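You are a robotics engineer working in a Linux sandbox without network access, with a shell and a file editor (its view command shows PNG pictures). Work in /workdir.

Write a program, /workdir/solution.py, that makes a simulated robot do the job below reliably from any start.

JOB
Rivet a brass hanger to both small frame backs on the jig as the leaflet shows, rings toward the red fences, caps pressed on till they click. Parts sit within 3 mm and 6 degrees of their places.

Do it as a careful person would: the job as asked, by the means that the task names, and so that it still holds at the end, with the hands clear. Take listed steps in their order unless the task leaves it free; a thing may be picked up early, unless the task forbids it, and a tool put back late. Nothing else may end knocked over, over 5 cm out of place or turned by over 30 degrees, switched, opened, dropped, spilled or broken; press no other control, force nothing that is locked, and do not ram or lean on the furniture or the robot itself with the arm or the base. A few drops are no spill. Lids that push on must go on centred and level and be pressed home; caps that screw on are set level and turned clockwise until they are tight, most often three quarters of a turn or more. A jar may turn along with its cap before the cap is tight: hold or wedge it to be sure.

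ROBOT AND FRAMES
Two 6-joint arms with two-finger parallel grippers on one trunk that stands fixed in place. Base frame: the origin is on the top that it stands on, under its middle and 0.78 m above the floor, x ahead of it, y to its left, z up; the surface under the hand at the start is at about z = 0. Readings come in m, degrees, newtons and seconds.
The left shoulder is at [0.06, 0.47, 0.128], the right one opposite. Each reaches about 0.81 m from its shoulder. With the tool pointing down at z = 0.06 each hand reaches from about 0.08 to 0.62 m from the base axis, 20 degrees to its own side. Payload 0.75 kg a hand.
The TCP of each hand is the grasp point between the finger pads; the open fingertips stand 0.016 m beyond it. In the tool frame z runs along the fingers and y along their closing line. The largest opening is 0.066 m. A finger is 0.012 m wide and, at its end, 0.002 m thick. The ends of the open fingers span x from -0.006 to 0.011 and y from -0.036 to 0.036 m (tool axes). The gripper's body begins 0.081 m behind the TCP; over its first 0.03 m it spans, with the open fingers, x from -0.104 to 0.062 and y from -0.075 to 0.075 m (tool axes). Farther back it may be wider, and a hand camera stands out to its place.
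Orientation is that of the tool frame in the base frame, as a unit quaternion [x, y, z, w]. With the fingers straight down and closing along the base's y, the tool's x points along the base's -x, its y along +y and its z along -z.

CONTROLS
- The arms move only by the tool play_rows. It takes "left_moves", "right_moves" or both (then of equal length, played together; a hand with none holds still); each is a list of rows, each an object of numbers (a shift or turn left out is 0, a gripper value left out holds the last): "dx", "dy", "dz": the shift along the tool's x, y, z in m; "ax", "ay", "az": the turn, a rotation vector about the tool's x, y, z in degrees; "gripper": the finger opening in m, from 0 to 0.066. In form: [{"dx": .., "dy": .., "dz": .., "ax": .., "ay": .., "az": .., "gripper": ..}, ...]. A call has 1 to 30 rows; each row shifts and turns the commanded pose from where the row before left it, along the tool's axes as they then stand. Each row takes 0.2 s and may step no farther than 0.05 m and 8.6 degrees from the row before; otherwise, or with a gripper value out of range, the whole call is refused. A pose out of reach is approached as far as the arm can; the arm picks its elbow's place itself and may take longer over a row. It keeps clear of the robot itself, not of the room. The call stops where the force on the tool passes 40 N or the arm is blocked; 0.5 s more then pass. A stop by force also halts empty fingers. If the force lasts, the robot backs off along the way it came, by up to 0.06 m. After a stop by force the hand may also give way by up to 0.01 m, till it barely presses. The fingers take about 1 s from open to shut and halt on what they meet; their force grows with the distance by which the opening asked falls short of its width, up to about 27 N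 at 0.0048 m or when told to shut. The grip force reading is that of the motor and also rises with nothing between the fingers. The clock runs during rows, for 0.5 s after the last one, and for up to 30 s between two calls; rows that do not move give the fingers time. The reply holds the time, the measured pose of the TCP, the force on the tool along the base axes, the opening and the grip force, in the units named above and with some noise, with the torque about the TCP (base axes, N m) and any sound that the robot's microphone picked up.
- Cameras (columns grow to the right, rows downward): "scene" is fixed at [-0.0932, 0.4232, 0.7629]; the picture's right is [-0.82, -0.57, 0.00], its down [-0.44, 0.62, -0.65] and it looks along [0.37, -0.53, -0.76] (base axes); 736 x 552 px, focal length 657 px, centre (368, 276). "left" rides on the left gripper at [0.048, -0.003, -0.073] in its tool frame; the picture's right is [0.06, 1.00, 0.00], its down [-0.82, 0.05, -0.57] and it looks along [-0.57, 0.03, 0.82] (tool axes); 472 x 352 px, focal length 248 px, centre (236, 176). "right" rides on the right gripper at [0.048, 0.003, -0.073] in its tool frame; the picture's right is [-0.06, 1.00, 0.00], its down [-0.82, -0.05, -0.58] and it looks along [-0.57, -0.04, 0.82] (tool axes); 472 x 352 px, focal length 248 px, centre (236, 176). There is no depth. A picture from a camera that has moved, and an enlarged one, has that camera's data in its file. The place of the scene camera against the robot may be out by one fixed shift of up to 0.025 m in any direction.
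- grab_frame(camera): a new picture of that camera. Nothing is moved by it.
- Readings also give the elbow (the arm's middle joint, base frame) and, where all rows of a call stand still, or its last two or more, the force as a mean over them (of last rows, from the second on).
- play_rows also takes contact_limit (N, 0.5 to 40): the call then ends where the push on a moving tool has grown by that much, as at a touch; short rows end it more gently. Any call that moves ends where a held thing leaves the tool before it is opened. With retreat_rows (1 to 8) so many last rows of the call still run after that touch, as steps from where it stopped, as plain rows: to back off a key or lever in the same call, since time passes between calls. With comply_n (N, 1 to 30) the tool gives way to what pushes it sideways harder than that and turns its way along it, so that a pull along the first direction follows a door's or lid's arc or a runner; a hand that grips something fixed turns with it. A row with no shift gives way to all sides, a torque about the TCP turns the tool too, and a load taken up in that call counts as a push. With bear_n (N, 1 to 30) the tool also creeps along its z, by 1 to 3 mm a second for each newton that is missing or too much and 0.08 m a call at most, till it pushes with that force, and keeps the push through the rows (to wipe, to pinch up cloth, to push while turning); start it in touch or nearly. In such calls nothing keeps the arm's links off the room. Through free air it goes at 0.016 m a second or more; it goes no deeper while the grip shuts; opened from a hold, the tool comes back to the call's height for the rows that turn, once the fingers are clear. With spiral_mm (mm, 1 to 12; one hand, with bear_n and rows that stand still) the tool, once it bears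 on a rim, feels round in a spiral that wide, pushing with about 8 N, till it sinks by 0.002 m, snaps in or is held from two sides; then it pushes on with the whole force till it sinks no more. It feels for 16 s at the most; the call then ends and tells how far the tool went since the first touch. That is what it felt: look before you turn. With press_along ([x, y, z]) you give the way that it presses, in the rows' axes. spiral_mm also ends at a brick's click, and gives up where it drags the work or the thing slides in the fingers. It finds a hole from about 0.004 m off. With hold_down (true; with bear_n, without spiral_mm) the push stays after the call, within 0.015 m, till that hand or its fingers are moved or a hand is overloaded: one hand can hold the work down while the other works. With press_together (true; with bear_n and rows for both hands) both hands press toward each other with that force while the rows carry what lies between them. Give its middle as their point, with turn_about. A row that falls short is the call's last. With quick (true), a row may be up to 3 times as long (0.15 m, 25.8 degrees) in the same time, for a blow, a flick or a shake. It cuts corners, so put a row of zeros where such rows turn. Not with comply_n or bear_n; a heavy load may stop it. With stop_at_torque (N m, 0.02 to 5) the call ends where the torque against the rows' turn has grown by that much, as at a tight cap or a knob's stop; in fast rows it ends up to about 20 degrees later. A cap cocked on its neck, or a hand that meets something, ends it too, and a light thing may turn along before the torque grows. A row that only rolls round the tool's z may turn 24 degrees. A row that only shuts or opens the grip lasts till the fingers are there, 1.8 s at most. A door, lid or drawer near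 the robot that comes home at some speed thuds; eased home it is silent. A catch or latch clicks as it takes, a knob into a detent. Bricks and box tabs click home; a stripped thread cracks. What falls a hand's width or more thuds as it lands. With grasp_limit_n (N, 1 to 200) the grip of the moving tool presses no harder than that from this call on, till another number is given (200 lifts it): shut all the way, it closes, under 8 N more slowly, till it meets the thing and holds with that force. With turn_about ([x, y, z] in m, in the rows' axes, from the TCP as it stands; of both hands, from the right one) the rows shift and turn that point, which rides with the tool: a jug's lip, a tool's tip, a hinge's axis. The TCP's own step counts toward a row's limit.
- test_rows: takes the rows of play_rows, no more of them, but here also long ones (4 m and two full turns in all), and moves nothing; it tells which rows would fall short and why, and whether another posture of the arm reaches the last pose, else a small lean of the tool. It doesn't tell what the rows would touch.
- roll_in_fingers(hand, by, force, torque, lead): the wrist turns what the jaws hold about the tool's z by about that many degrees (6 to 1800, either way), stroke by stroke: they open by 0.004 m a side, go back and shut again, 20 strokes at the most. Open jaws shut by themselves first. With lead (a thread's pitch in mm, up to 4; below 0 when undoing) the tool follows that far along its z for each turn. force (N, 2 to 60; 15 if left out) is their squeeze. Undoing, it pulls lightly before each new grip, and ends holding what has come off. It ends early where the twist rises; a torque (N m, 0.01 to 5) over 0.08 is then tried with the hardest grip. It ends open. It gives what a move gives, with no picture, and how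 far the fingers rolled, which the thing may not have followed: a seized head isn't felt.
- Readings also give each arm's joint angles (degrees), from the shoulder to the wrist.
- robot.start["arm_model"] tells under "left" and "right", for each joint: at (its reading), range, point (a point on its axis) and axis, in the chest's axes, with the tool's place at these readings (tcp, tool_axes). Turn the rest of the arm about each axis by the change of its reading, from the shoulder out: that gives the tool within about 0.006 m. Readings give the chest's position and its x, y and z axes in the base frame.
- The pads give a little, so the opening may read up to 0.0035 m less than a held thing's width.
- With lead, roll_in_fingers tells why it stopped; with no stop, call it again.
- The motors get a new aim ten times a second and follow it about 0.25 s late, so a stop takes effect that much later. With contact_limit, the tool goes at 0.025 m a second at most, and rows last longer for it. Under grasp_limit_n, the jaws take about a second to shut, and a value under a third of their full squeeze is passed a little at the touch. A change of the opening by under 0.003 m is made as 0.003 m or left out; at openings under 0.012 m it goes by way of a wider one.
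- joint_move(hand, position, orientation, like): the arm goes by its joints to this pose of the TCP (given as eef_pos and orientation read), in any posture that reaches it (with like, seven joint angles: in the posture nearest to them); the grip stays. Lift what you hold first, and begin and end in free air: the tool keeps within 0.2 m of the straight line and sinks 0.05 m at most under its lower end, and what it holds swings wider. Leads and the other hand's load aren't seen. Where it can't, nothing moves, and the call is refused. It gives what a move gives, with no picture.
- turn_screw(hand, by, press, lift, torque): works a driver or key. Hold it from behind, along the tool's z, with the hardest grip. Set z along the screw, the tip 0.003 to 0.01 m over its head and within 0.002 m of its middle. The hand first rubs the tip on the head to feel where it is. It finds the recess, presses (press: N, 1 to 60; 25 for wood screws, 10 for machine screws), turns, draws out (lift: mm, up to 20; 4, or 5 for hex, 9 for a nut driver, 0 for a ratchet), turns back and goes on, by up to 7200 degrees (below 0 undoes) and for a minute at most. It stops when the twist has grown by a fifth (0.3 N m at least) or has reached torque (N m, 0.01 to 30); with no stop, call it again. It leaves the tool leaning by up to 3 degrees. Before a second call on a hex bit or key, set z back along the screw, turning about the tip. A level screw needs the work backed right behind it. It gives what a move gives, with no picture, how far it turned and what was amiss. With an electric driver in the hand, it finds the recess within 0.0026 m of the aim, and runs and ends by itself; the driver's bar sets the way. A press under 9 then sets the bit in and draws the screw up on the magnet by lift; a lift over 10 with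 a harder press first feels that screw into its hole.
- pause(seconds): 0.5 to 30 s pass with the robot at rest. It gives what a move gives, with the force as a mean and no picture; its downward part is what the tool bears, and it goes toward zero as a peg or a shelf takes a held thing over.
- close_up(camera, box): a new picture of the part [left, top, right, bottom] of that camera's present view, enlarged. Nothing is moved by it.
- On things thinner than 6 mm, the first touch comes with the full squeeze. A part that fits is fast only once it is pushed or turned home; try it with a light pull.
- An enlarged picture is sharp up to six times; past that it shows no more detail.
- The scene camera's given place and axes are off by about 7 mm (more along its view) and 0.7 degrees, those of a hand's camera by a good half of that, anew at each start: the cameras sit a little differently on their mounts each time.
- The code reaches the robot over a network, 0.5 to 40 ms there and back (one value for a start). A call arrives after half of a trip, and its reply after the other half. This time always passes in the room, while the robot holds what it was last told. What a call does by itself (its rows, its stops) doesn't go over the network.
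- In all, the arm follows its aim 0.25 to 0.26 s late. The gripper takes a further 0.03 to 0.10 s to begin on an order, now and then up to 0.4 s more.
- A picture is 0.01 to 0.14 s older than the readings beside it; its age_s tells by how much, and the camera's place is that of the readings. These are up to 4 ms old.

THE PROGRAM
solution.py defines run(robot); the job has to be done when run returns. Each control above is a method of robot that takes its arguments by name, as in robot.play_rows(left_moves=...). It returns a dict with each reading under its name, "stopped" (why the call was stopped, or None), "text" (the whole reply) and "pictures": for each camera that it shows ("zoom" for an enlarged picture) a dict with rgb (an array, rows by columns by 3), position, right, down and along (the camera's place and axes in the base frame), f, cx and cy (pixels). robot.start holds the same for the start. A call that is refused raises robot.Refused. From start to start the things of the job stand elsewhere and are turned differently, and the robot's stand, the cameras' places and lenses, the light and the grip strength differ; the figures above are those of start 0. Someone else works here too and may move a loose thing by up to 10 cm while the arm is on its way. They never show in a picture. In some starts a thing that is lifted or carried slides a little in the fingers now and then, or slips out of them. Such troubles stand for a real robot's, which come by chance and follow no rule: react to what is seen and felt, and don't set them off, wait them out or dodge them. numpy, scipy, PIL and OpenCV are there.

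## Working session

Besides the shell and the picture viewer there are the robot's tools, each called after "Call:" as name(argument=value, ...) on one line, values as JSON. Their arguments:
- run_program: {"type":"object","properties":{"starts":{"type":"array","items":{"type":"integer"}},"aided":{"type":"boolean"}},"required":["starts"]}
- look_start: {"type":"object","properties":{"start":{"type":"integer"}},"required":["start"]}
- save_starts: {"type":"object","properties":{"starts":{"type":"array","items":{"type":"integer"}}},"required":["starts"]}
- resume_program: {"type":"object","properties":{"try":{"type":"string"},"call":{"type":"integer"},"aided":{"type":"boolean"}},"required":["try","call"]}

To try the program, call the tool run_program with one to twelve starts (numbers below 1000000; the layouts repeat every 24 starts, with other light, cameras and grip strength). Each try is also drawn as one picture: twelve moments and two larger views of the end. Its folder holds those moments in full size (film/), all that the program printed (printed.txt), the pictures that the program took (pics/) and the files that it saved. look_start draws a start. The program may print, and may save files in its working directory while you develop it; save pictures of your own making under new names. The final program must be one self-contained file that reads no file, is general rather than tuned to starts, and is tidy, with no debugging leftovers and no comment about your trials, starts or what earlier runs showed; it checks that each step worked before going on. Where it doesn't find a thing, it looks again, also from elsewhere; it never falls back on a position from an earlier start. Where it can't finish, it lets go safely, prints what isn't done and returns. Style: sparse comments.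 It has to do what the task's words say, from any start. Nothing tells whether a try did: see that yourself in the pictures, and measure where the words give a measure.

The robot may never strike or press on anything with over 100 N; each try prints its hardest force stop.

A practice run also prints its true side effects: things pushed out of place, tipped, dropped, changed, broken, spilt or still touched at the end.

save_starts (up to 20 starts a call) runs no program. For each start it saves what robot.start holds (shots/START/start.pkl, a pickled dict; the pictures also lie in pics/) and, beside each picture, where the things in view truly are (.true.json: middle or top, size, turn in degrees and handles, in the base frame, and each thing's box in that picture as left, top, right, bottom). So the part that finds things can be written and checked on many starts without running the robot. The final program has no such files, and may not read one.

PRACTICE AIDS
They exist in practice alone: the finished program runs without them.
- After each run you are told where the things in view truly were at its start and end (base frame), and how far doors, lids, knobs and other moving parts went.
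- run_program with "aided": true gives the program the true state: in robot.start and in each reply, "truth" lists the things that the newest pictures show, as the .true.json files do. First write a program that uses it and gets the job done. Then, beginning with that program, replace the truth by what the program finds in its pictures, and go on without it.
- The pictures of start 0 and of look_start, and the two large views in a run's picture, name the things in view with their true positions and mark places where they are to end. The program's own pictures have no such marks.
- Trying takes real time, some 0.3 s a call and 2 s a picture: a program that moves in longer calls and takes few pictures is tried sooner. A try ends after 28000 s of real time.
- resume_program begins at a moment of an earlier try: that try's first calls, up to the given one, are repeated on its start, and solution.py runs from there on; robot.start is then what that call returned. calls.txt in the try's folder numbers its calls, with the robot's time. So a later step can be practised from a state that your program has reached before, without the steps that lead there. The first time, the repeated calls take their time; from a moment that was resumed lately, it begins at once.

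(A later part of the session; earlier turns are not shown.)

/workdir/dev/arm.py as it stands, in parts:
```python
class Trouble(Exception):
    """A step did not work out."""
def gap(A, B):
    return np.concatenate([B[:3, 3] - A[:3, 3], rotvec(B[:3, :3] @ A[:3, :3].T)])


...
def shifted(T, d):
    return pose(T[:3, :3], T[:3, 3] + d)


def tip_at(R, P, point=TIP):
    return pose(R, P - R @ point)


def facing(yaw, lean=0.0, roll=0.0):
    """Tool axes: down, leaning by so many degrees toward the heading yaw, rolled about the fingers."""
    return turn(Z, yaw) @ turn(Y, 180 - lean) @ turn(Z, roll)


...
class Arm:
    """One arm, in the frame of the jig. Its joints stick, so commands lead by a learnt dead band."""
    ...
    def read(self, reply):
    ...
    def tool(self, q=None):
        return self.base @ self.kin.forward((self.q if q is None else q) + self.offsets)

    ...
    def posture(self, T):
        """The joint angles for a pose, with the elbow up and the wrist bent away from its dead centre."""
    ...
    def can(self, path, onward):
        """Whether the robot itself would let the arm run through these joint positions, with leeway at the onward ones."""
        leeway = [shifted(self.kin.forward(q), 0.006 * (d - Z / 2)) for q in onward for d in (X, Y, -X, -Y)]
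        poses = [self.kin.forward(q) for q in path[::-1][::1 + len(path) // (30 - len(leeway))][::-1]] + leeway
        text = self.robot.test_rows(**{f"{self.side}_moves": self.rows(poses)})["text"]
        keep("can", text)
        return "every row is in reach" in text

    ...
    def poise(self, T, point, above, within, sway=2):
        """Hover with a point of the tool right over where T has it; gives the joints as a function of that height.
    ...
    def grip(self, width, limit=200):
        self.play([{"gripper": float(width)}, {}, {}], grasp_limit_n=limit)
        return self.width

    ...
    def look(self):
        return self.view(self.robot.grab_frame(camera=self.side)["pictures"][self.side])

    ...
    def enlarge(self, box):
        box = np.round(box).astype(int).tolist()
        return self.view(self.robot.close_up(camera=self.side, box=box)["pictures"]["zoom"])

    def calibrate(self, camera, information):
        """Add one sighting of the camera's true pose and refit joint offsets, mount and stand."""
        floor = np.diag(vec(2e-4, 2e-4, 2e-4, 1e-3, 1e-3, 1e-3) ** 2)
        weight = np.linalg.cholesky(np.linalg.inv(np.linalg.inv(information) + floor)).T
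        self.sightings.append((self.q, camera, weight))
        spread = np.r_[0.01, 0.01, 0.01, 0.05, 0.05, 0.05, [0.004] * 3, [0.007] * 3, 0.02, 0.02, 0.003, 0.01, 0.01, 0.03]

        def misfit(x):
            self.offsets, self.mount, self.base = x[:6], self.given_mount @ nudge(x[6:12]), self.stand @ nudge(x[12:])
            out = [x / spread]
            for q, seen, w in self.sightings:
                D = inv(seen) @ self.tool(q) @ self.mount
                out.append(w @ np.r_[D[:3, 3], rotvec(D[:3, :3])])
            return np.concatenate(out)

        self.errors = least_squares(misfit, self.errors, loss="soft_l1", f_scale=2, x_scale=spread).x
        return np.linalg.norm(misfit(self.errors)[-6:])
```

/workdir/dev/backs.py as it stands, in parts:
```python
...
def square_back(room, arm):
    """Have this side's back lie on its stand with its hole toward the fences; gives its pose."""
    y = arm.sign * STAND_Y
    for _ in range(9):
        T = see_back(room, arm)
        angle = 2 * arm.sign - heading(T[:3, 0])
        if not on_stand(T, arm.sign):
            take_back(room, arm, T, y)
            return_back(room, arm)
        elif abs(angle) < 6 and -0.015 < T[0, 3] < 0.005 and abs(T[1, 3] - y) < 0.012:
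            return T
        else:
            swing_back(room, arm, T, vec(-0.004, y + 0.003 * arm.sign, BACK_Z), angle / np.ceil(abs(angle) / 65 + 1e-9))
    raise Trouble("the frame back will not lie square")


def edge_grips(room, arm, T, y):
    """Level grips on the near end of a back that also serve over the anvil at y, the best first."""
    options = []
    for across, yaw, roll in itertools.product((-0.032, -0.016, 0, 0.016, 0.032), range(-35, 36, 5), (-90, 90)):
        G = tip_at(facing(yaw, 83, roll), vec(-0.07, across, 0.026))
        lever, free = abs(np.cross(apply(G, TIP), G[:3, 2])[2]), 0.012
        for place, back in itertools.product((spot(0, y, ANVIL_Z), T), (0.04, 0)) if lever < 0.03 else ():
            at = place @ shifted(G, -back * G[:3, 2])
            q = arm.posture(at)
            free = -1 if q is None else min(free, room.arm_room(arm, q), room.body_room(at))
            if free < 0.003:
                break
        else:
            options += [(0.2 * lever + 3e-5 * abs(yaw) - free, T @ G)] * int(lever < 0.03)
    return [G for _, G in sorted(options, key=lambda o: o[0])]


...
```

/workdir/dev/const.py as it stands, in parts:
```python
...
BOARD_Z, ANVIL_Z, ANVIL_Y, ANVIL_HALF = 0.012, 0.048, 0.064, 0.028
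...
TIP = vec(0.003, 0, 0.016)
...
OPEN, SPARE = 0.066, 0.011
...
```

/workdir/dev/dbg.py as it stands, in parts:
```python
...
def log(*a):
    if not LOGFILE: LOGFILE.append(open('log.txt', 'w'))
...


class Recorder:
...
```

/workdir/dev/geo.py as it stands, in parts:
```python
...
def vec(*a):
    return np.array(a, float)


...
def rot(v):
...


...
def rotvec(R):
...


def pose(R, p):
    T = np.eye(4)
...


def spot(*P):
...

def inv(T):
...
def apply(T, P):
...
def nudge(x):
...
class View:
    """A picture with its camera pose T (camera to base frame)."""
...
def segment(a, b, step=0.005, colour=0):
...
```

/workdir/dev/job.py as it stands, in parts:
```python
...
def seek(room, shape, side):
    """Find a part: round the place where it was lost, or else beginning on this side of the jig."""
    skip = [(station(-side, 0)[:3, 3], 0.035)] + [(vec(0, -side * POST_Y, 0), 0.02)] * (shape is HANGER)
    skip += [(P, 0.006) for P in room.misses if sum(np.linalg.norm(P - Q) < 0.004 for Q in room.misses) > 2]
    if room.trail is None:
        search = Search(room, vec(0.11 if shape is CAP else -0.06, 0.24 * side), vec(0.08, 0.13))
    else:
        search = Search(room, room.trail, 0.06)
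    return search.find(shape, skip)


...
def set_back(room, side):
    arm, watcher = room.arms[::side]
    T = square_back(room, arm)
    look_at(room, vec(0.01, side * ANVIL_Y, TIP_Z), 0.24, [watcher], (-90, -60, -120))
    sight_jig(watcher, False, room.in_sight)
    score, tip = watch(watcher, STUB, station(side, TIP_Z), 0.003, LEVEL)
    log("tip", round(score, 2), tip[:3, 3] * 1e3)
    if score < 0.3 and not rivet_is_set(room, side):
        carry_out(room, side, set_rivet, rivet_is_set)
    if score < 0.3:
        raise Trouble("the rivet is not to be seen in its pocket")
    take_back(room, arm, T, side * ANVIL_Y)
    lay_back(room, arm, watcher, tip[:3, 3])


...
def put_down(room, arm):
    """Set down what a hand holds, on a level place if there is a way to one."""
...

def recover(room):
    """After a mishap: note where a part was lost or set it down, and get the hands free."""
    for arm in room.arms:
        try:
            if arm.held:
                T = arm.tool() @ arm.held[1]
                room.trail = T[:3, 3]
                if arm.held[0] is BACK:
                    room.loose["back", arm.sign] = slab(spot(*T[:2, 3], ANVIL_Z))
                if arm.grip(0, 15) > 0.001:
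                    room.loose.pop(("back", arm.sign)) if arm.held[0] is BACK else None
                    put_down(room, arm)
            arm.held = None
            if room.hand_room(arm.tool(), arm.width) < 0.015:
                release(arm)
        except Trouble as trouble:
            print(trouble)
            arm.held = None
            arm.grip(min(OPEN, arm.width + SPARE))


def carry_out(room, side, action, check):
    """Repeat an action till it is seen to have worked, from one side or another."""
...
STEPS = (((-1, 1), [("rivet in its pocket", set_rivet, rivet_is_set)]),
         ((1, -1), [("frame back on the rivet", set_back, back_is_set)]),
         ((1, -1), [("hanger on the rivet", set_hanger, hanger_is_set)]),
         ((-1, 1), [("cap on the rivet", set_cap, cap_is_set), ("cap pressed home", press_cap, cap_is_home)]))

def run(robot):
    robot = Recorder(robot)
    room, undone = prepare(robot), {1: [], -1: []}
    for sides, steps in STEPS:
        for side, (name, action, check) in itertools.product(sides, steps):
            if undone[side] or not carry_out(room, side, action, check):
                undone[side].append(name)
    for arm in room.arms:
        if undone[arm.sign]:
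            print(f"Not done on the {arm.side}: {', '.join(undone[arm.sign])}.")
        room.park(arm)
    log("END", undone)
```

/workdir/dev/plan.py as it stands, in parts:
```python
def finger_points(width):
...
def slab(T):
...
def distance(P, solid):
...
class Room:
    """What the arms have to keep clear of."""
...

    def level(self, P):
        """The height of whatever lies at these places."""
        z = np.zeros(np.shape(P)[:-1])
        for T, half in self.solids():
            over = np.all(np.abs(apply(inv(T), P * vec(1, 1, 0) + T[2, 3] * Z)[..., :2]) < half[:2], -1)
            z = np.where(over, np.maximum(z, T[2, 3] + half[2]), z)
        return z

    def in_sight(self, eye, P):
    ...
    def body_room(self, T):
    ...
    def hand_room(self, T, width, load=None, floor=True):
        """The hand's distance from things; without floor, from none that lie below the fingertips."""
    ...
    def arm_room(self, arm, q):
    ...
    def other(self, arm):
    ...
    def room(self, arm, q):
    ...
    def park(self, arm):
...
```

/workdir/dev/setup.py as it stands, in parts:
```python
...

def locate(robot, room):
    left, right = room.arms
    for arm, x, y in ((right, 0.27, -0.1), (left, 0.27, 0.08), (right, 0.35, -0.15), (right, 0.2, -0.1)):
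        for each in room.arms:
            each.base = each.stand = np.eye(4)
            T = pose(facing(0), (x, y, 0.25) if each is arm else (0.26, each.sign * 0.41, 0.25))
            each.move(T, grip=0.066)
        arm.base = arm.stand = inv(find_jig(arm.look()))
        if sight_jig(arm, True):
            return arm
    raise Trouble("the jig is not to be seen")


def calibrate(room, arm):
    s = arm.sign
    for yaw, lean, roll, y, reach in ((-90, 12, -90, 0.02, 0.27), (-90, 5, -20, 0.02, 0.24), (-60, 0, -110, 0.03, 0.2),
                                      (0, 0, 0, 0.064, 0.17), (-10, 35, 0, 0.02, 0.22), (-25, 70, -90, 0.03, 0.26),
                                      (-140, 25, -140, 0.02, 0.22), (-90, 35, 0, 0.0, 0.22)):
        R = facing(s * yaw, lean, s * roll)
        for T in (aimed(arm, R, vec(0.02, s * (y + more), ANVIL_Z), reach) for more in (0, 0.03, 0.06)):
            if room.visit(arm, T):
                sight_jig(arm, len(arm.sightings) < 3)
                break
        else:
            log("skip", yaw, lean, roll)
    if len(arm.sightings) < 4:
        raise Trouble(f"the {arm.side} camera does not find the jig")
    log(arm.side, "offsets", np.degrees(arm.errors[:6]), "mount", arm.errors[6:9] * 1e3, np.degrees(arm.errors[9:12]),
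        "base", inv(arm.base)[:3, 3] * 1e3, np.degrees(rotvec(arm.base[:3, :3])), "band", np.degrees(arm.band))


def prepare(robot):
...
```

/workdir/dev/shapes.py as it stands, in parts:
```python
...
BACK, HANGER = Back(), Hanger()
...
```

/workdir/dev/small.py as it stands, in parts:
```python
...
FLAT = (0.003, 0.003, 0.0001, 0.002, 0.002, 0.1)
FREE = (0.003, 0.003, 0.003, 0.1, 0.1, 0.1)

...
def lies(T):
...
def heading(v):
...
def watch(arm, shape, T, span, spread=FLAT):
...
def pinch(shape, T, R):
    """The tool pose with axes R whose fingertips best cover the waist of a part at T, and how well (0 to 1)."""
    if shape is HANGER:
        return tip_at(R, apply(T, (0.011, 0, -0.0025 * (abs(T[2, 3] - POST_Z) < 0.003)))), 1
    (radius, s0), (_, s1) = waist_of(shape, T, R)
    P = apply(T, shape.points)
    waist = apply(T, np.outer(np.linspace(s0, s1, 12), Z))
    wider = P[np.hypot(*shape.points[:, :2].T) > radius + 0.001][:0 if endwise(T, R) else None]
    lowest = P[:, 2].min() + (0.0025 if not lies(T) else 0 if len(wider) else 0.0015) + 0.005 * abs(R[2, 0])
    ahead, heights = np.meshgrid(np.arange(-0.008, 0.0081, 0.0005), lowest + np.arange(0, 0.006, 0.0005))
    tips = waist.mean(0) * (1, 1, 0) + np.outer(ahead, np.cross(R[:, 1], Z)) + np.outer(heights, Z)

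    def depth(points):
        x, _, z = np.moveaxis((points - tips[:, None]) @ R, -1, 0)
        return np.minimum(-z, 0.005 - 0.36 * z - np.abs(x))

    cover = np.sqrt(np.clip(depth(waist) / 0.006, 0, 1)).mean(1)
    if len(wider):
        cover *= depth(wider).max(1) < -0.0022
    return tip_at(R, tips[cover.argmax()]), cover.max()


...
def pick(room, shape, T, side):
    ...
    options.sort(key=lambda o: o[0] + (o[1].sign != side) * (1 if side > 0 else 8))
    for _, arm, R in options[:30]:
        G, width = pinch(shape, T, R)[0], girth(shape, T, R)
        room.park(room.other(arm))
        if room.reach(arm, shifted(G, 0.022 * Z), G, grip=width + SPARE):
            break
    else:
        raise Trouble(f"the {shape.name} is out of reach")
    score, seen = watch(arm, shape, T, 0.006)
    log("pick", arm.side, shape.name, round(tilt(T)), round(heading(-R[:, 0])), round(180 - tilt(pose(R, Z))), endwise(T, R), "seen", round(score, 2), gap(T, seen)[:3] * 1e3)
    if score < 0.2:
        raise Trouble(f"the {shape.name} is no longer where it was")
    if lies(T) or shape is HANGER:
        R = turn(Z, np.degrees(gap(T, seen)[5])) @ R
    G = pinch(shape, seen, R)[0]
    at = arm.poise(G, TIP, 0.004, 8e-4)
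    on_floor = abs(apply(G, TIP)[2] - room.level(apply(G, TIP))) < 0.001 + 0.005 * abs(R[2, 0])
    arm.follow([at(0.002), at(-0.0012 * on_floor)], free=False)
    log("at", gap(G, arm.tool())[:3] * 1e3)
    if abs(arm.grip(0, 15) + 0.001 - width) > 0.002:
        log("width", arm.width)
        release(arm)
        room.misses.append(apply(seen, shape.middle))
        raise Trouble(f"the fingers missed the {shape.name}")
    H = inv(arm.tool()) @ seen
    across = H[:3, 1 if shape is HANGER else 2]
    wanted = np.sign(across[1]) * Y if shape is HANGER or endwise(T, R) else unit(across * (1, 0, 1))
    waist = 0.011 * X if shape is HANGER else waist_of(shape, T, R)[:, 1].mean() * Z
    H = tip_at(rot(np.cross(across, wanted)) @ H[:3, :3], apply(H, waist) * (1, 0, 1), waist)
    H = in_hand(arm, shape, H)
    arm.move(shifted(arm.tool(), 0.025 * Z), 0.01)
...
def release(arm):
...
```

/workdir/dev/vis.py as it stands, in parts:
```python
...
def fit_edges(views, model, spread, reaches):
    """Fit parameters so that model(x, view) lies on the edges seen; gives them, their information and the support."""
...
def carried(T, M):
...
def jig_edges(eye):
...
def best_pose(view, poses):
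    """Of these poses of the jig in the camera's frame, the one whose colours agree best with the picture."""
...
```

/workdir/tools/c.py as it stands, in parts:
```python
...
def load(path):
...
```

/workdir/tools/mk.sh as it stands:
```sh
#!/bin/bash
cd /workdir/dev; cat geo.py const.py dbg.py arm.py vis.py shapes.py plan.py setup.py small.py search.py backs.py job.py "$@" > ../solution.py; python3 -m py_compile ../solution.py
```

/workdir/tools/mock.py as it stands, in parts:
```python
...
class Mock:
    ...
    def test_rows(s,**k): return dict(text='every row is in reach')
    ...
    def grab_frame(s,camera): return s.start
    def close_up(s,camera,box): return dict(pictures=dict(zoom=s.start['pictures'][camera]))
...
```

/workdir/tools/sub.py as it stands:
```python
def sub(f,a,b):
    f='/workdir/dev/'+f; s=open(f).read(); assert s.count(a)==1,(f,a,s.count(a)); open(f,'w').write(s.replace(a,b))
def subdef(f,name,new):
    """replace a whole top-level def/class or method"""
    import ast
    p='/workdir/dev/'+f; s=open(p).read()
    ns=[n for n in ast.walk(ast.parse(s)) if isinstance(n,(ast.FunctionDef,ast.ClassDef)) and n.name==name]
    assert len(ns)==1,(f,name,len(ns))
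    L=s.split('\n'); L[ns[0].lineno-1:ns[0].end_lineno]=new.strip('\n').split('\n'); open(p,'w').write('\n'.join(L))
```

```bash
cd /workdir; export OMP_NUM_THREADS=1; cp -r dev /tmp/dev_022; cat > /tmp/e1.py <<'E'
exec(open('/workdir/tools/sub.py').read())
subdef('arm.py','calibrate','''
    def calibrate(self, camera, information, q=None):
        """Add a sighting of the camera's true pose, at joints q or else in the tool's frame, and refit the arm."""
        floor = np.diag(vec(2e-4, 2e-4, 2e-4, 1e-3, 1e-3, 1e-3) ** 2)
        weight = np.linalg.cholesky(np.linalg.inv(np.linalg.inv(information) + floor)).T
        self.sightings.append((q, camera, weight))
        spread = np.r_[0.01, 0.01, 0.01, 0.05, 0.05, 0.05, [0.004] * 3, [0.007] * 3, 0.02, 0.02, 0.003, 0.01, 0.01, 0.03]

        def misfit(x):
            self.offsets, self.mount, self.base = x[:6], self.given_mount @ nudge(x[6:12]), self.stand @ nudge(x[12:])
            out = [x / spread]
            for joints, seen, w in self.sightings:
                D = inv(seen) @ (self.mount if joints is None else self.tool(joints) @ self.mount)
                out.append(w @ np.r_[D[:3, 3], rotvec(D[:3, :3])])
            return np.concatenate(out)

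        self.errors = least_squares(misfit, self.errors, loss="soft_l1", f_scale=2, x_scale=spread).x
        log("sight", self.side, "miss", round(np.linalg.norm(misfit(self.errors)[-6:]), 1))
        misfit(self.errors)
''')
subdef('vis.py','sight_jig','''
def locate_camera(view, edges, spread, reaches, least):
    """The camera's pose by known edges and its information, or None if fewer than the least number fit."""
    model = lambda x, v: carried(view.T @ inv(nudge(x)) @ inv(view.T), edges)
    x, information, support, count = fit_edges([view], model, np.repeat(spread, 3), reaches)
    log("sight", round(support, 2), count, "move", gap(view.T, view.T @ nudge(x))[:3] * 1e3)
    return (view.T @ nudge(x), information) if support > 0.6 and count >= least else None


def sight_jig(arm, view, rough, in_sight=None):
    """Locate the hand's camera against the jig and add that to the arm's calibration."""
    if rough:
        tilts = np.radians(np.stack(np.meshgrid(*[np.arange(-10, 10.1, 1)] * 2, np.arange(-8, 8.1, 2)), -1).reshape(-1, 3))
        poses = np.tile(np.eye(4), (len(tilts), 1, 1))
        poses[:, :3, :3] = rot(tilts)
        view.T = inv(best_pose(view, poses @ inv(view.T)))
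    edges = jig_edges(view.T[:3, 3])
    if in_sight:
        edges = edges[in_sight(view.T[:3, 3], edges[:, :3] + 0.0005 * Z)]
    sighting = locate_camera(view, edges, (0.02, 0.1), (12, 10, 8, 6, 4, 3, 2, 2), 80)
    if sighting:
        arm.calibrate(*sighting, arm.q)
    return bool(sighting)


def sight_fingers(arm, views):
    """Locate the camera against the open fingers, which alone stay sharp in the mean of several views."""
    view, edges = copy.copy(arm.lens), []
    view.rgb, view.T = np.mean([v.rgb for v in views], 0), arm.mount
    for s in (-1, 1):
        near, far = vec(0.00932, s * 0.03141, 0.016), vec(-0.00153, s * 0.03295, 0.016)
        for start, way, length in ((near, vec(0.2235, s * 0.362, -1), 0.045), (far, vec(-0.168, 0, -1), 0.05), (far, X, 0.008)):
            edges.append(segment(start + 0.002 * way, start + length * way, 0.0015))
    sighting = locate_camera(view, np.vstack(edges), (0.002, 0.005), (8, 6, 4, 3, 2, 2), 80)
    if sighting:
        arm.calibrate(*sighting)
''')
sub('setup.py','if sight_jig(arm, True):','if sight_jig(arm, arm.look(), True):')
sub('setup.py','''    s = arm.sign
''','''    s, views = arm.sign, []
''')
sub('setup.py','''                sight_jig(arm, len(arm.sightings) < 3)
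''','''                views.append(arm.look())
                sight_jig(arm, views[-1], len(arm.sightings) < 3)
''')
sub('setup.py','''does not find the jig")
''','''does not find the jig")
    before = arm.mount
    sight_fingers(arm, views)
    log("fingers", (apply(before @ inv(arm.mount), TIP) - TIP) * 1e3)
''')
sub('job.py','sight_jig(watcher, False, room.in_sight)','sight_jig(watcher, watcher.look(), False, room.in_sight)')

sub('backs.py','''    """Have this side's back lie on its stand with its hole toward the fences; gives its pose."""''','''    """Have this side's back lie on its stand, hole toward the fences and near end turned away from the shoulder."""''')
sub('backs.py','''        angle = 2 * arm.sign - heading(T[:3, 0])
''','''        angle = (16 * arm.sign - heading(T[:3, 0]) + 180) % 360 - 180
''')
sub('backs.py','elif abs(angle) < 6 and','elif abs(angle) < 7 and')
subdef('backs.py','edge_grips','''
def edge_grips(room, arm, T, y):
    """Level grips on the near end of a back that also serve over the anvil at y, the best first."""
    options = []
    for across, yaw, roll in itertools.product((-0.032, -0.016, 0, 0.016, 0.032), range(-35, 36, 5), (-90, 90)):
        G = tip_at(facing(yaw, 83, roll), vec(-0.07, across, 0.026))
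        lever, fingers = abs(np.cross(apply(G, TIP), G[:3, 2])[2]), apply(T @ G, finger_points(OPEN))
        if lever > 0.03 or min(distance(fingers, solid).min() for solid in room.fixed) < 0.003:
            continue
        poses = [place @ shifted(G, -back * G[:3, 2]) for place in (spot(0, y, ANVIL_Z), T) for back in (0.04, 0)]
        joints = [arm.posture(P) for P in poses]
        if all(q is not None for q in joints):
            free = min([0.012] + [room.body_room(P) for P in poses] + [0.002 + room.arm_room(arm, q) / 3 for q in joints])
            options += [(0.2 * lever + 3e-5 * abs(yaw) - free, T @ G)] * int(free > 0.003)
    return [G for _, G in sorted(options, key=lambda o: o[0])]
''')

sub('small.py','''FREE = (''','''PLUMB = (0.003, 0.003, 0.001, 0.002, 0.002, 0.1)
FREE = (''')
sub('small.py','cover *= depth(wider).max(1) < -0.0022','cover *= depth(wider).max(1) < (-0.0022 if lies(T) else -0.003)')
sub('small.py','''    score, seen = watch(arm, shape, T, 0.006)
''','''    on_floor = abs(apply(G, TIP)[2] - room.level(apply(G, TIP))) < 0.001 + 0.005 * abs(R[2, 0])
    score, seen = watch(arm, shape, T, 0.006, FLAT if lies(T) else PLUMB)
''')
sub('small.py','''    G = pinch(shape, seen, R)[0]
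    at = arm.poise(G, TIP, 0.004, 8e-4)
    on_floor = abs(apply(G, TIP)[2] - room.level(apply(G, TIP))) < 0.001 + 0.005 * abs(R[2, 0])
''','''    C = apply(seen, shape.middle)
    G = shifted(pinch(shape, seen, R)[0], (0, 0.0015, -0.001)[room.missed(C) % 3] * Z)
    at = arm.poise(G, TIP, 0.004, 8e-4)
''')
sub('small.py','room.misses.append(apply(seen, shape.middle))','room.misses.append(C)')
sub('plan.py','''    def level(self, P):''','''    def missed(self, P):
        """How often the fingers have shut in vain at a place."""
        return sum(np.linalg.norm(P - Q) < 0.005 for Q in self.misses)

    def level(self, P):''')
sub('job.py','''    skip += [(P, 0.006) for P in room.misses if sum(np.linalg.norm(P - Q) < 0.004 for Q in room.misses) > 2]
''','''    skip += [(P, 0.01) for P in room.misses if room.missed(P) > 2]
''')
E
python3 /tmp/e1.py; cat tools/mock.py
```

```text
"""Smoke test: perfect arms, vision returns what is expected."""
import sys,os,pickle,json,glob,time
os.makedirs('/tmp/mock',exist_ok=True); os.chdir('/tmp/mock')
exec(compile(open('/workdir/solution.py').read(),'/workdir/solution.py','exec'))
st=int(sys.argv[1]); JX=0.335 if st in(7,9,12,19) else 0.285
class Mock:
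    class Refused(Exception): pass
    def __init__(s):
        s.start=pickle.load(open(f'/workdir/shots/{st}/start.pkl','rb')); s.state=dict(s.start); s.k={};s.q={}
        things={}
        for f in glob.glob(f'/workdir/shots/{st}/pics/*.true.json'):
            d=json.load(open(f))
            for o in (d if isinstance(d,list) else d['things']): things[o['name'],tuple(o['centre'])]=o
        s.start['truth']=s.state['truth']=list(things.values())
        for side in ('left','right'):
            a=Arm(s,side); s.k[side]=a.kin; s.q[side]=a.q
    def play_rows(s,**k):
        for side in s.k:
            rows=k.get(side+'_moves')
            if not rows: continue
            assert len(rows)<=30
            kin=s.k[side]; T=kin.forward(s.q[side])
            for r in rows:
                T=T@nudge(np.r_[[r.get(n,0) for n in('dx','dy','dz')],np.radians([r.get(n,0) for n in('ax','ay','az')])])
                s.q[side]=kin.inverse(T,s.q[side])
                if 'gripper' in r:
                    assert 0<=r['gripper']<=.066
                    s.state[side+'_gripper_width']=r['gripper'] or G[0]-0.001
            j=np.zeros(7); j[kin.used]=np.degrees(s.q[side])
            s.state.update({side+'_joint angles':j,side+'_eef_pos':T[:3,3],side+'_orientation':Rotation.from_matrix(T[:3,:3]).as_quat()})
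        return dict(s.state,stopped=None,text='',heard='snap' if CL[0] else None)
    def test_rows(s,**k): return dict(text='every row is in reach')
    def pause(s,**k): return dict(s.state,stopped=None,text='')
    def grab_frame(s,camera): return s.start
    def close_up(s,camera,box): return dict(pictures=dict(zoom=s.start['pictures'][camera]))
G=[0]; CL=[0]; HEAD={1:0,-1:180}
_g=girth
def girth(*a): G[0]=_g(*a); return G[0]
_t=take_back
def take_back(*a): G[0]=0.003; return _t(*a)
_p=Arm.press
def press(s,*a): CL[0]=1; r=_p(s,*a); CL[0]=0; return r
Arm.press=press
def recognise(view,shape,guesses,span,spread=None,wary=0):
    up=[T for T in guesses if T[2,2]>.99]
    return 0.8,(up or guesses)[len(up)//2 if shape is BACK else 0]
fit_outline=lambda arm,view,T:(0.9,T)
sight_jig=lambda *a:True
diagnose=lambda *a:''
USED=[]
def seek(room,shape,side):
    jig=vec(JX,-0.06,0); l=[o for o in TR if o['name']=={'rivet':'press rivet','cap':'rivet cap'}[shape.name] and o['centre'] not in USED]
    o=max(l,key=lambda o:side*o['centre'][1]) if l else dict(centre=jig+(-0.1 if shape is RIVET else 0.11,side*0.27,0.019),tilt=0,yaw=0)
    USED.append(list(o['centre'])); P=o['centre']-jig; P[2]=0.012 if P[2]>0.012 else 0 if P[2]>0.003 else -0.007
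    return shifted(shape.resting(turn(Z,o['yaw'])@turn(Y,0 if o['tilt']<20 else 180 if o['tilt']>160 else shape.lying)),P)
_s=see_back
def see_back(room,arm): _s(room,arm); T=pose(turn(Z,HEAD[arm.sign]),(0,arm.sign*STAND_Y,ANVIL_Z)); room.loose['back',arm.sign]=slab(T); return T
_w=swing_back
def swing_back(room,arm,T,goal,angle): _w(room,arm,T,goal,angle); HEAD[arm.sign]+=angle
def prepare(robot):
    room=Room([Arm(robot,'left'),Arm(robot,'right')])
    for a in room.arms: a.base=pose(np.eye(3),(-JX,0.06,0)); a.band*=0.01; a.learn=lambda *a:None
    for a in room.arms: room.park(a)
    return room
keep=keep_view=lambda *a:None
if len(sys.argv)>2: exec(open(sys.argv[2]).read())
t=time.time(); M=Mock(); TR=M.start['truth']; run(M); print('time',time.time()-t)
```

```bash
cd /workdir; export OMP_NUM_THREADS=1; cat > /tmp/e2.py <<'E'
exec(open('/workdir/tools/sub.py').read())
subdef('arm.py','play','''
    def call(self, control, **options):
        try:
            return getattr(self.robot, control)(**options)
        except self.robot.Refused as refusal:
            raise Trouble(f"the robot refused: {refusal}") from refusal

    def play(self, rows, **options):
        """Both arms take in the reply, for an idle arm creeps too."""
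        reply = self.call("play_rows", **{f"{self.side}_moves": rows}, **options)
        for arm in self.pair:
            arm.read(reply)
        return reply
''')
sub('arm.py','self.robot.test_rows(**','self.call("test_rows", **')
sub('arm.py','self.robot.grab_frame(camera','self.call("grab_frame", camera')
sub('arm.py','self.robot.close_up(camera','self.call("close_up", camera')
sub('setup.py','def locate(robot, room):','def locate(room):')
subdef('setup.py','prepare','''
def prepare(room):
    first = locate(room)
    second = room.other(first)
    second.base = first.base
    calibrate(room, first)
    room.park(first)
    second.base = second.stand = first.base
    calibrate(room, second)
    room.park(second)
''')
subdef('job.py','recover','''
def recover(room):
    """After a mishap: set down what is held or note where it was lost, and get the hands free."""
    for arm in room.arms:
        try:
            if arm.held:
                shape, room.trail = arm.held[0], (arm.tool() @ arm.held[1])[:3, 3]
                if arm.grip(0, 200 if shape is BACK else 15) > 0.001:
                    put_down(room, arm)
                elif shape is BACK:
                    room.loose["back", arm.sign] = slab(spot(*room.trail[:2], ANVIL_Z))
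            arm.held = None
            if room.hand_room(arm.tool(), arm.width) < 0.015:
                release(arm)
        except Trouble as trouble:
            print(trouble)
            log("TROUBLE in recover", trouble)
            arm.held = None
            arm.grip(min(OPEN, arm.width + SPARE))
''')
subdef('job.py','run','''
def run(robot):
    robot = Recorder(robot)
    room = Room([Arm(robot, "left"), Arm(robot, "right")])
    undone = {side: [name for _, steps in STEPS for name, _, _ in steps] for side in (1, -1)}
    try:
        prepare(room)
        for sides, steps in STEPS:
            for side, (name, action, check) in itertools.product(sides, steps):
                if undone[side][0] == name and carry_out(room, side, action, check):
                    undone[side].remove(name)
        for arm in room.arms:
            room.park(arm)
    except Trouble as trouble:
        print(trouble)
        log("TROUBLE in run", trouble)
    for arm in room.arms:
        if undone[arm.sign]:
            print(f"Not done on the {arm.side}: {', '.join(undone[arm.sign])}.")
    log("END", undone)
''')
E
python3 /tmp/e2.py; python3 - <<'E'
s=open('/workdir/tools/mock.py').read()
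s=s.replace('''def prepare(robot):
    room=Room([Arm(robot,'left'),Arm(robot,'right')])
''','''def prepare(room):
''')
open('/workdir/tools/mock.py','w').write(s)
E
tools/mk.sh; python3 tools/mock.py 7; grep -- "-----\|TROUBLE\|END\| in \[" /tmp/mock/log.txt; cat > /tmp/t36.py <<'E'
import os,re,glob; os.environ['MODS']='geo const arm vis shapes plan small backs search'
exec(open('/workdir/tools/lib.py').read())
D=pickle.load(open('/tmp/fing.pkl','rb'))
for d in D[-12:]:
    v=View.__new__(View); v.__dict__.update(d['view'])
    class A: lens=v; mount=v.T; calibrate=staticmethod(lambda T,I:print((apply(v.T@inv(T),TIP)-TIP)*1e3, np.sqrt(np.diag(np.linalg.inv(I)))*1e3))
    sight_fingers(A,[v])
E
python3 /tmp/t36.py
```

```text
time 24.287904500961304
[4] ----- set_rivet -1
[26] ----- set_rivet 1
[52] ----- set_back 1
[78] in [ 0.   -0.01 -0.02] [ 0.  0. -0.] [  92.51   22.96  136.54  -93.66   81.14 -110.65] [-70.  32.  26.]
[100] ----- set_back -1
[151] in [ 0.   -0.01  0.02] [0. 0. 0.] [  89.79   23.22  135.79  -72.84   89.02 -110.22] [-70.   0.  26.]
[173] ----- set_hanger 1
[201] ----- set_hanger -1
[229] ----- set_cap -1
[251] ----- press_cap -1
[263] ----- set_cap 1
[289] ----- press_cap 1
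[303] END {1: [], -1: []}
sight 0.98 131 move [ 0.07 -0.34 -0.48]
[-0.02  0.29  0.5 ] [0.23 0.15 0.13 1.98 2.41 0.85]
sight 1.0 134 move [ 0.18  1.02 -0.32]
[ 0.01 -0.25  0.38] [0.24 0.16 0.14 2.04 2.49 0.87]
sight 0.96 123 move [ 0.95 -0.25  0.24]
[-0.32  0.31  0.05] [0.23 0.16 0.13 2.1  2.56 0.9 ]
sight 0.97 130 move [-0.88  0.39 -0.48]
[ 0.43 -0.27  0.23] [0.34 0.2  0.18 2.34 3.17 1.05]
sight 0.98 125 move [ 0.48  0.   -0.56]
[-0.18  0.26  0.71] [0.23 0.15 0.13 2.14 2.65 0.93]
sight 0.97 130 move [0.27 0.11 0.86]
[-0.13  0.05 -0.79] [0.24 0.16 0.14 2.09 2.5  0.91]
sight 0.97 130 move [-0.71  0.5  -0.44]
[0.29 0.05 0.19] [0.31 0.18 0.17 2.22 3.04 1.02]
sight 0.98 128 move [ 0.01 -0.22 -0.76]
[ 0.17 -0.1   0.84] [0.22 0.16 0.13 2.05 2.37 0.87]
sight 0.92 123 move [-0.06  0.21  0.36]
[ 0.03  0.13 -0.37] [0.31 0.19 0.18 2.26 2.96 1.04]
sight 0.93 124 move [-0.59 -0.28  0.36]
[ 0.29  0.1  -0.52] [0.32 0.19 0.18 2.28 3.12 1.05]
sight 0.95 124 move [ 0.07 -1.4  -0.34]
[-0.03  0.35  0.28] [0.27 0.17 0.15 2.2  2.91 1.02]
sight 0.98 131 move [0.22 0.29 0.07]
[-0.13 -0.18 -0.02] [0.23 0.15 0.13 1.96 2.45 0.87]
```

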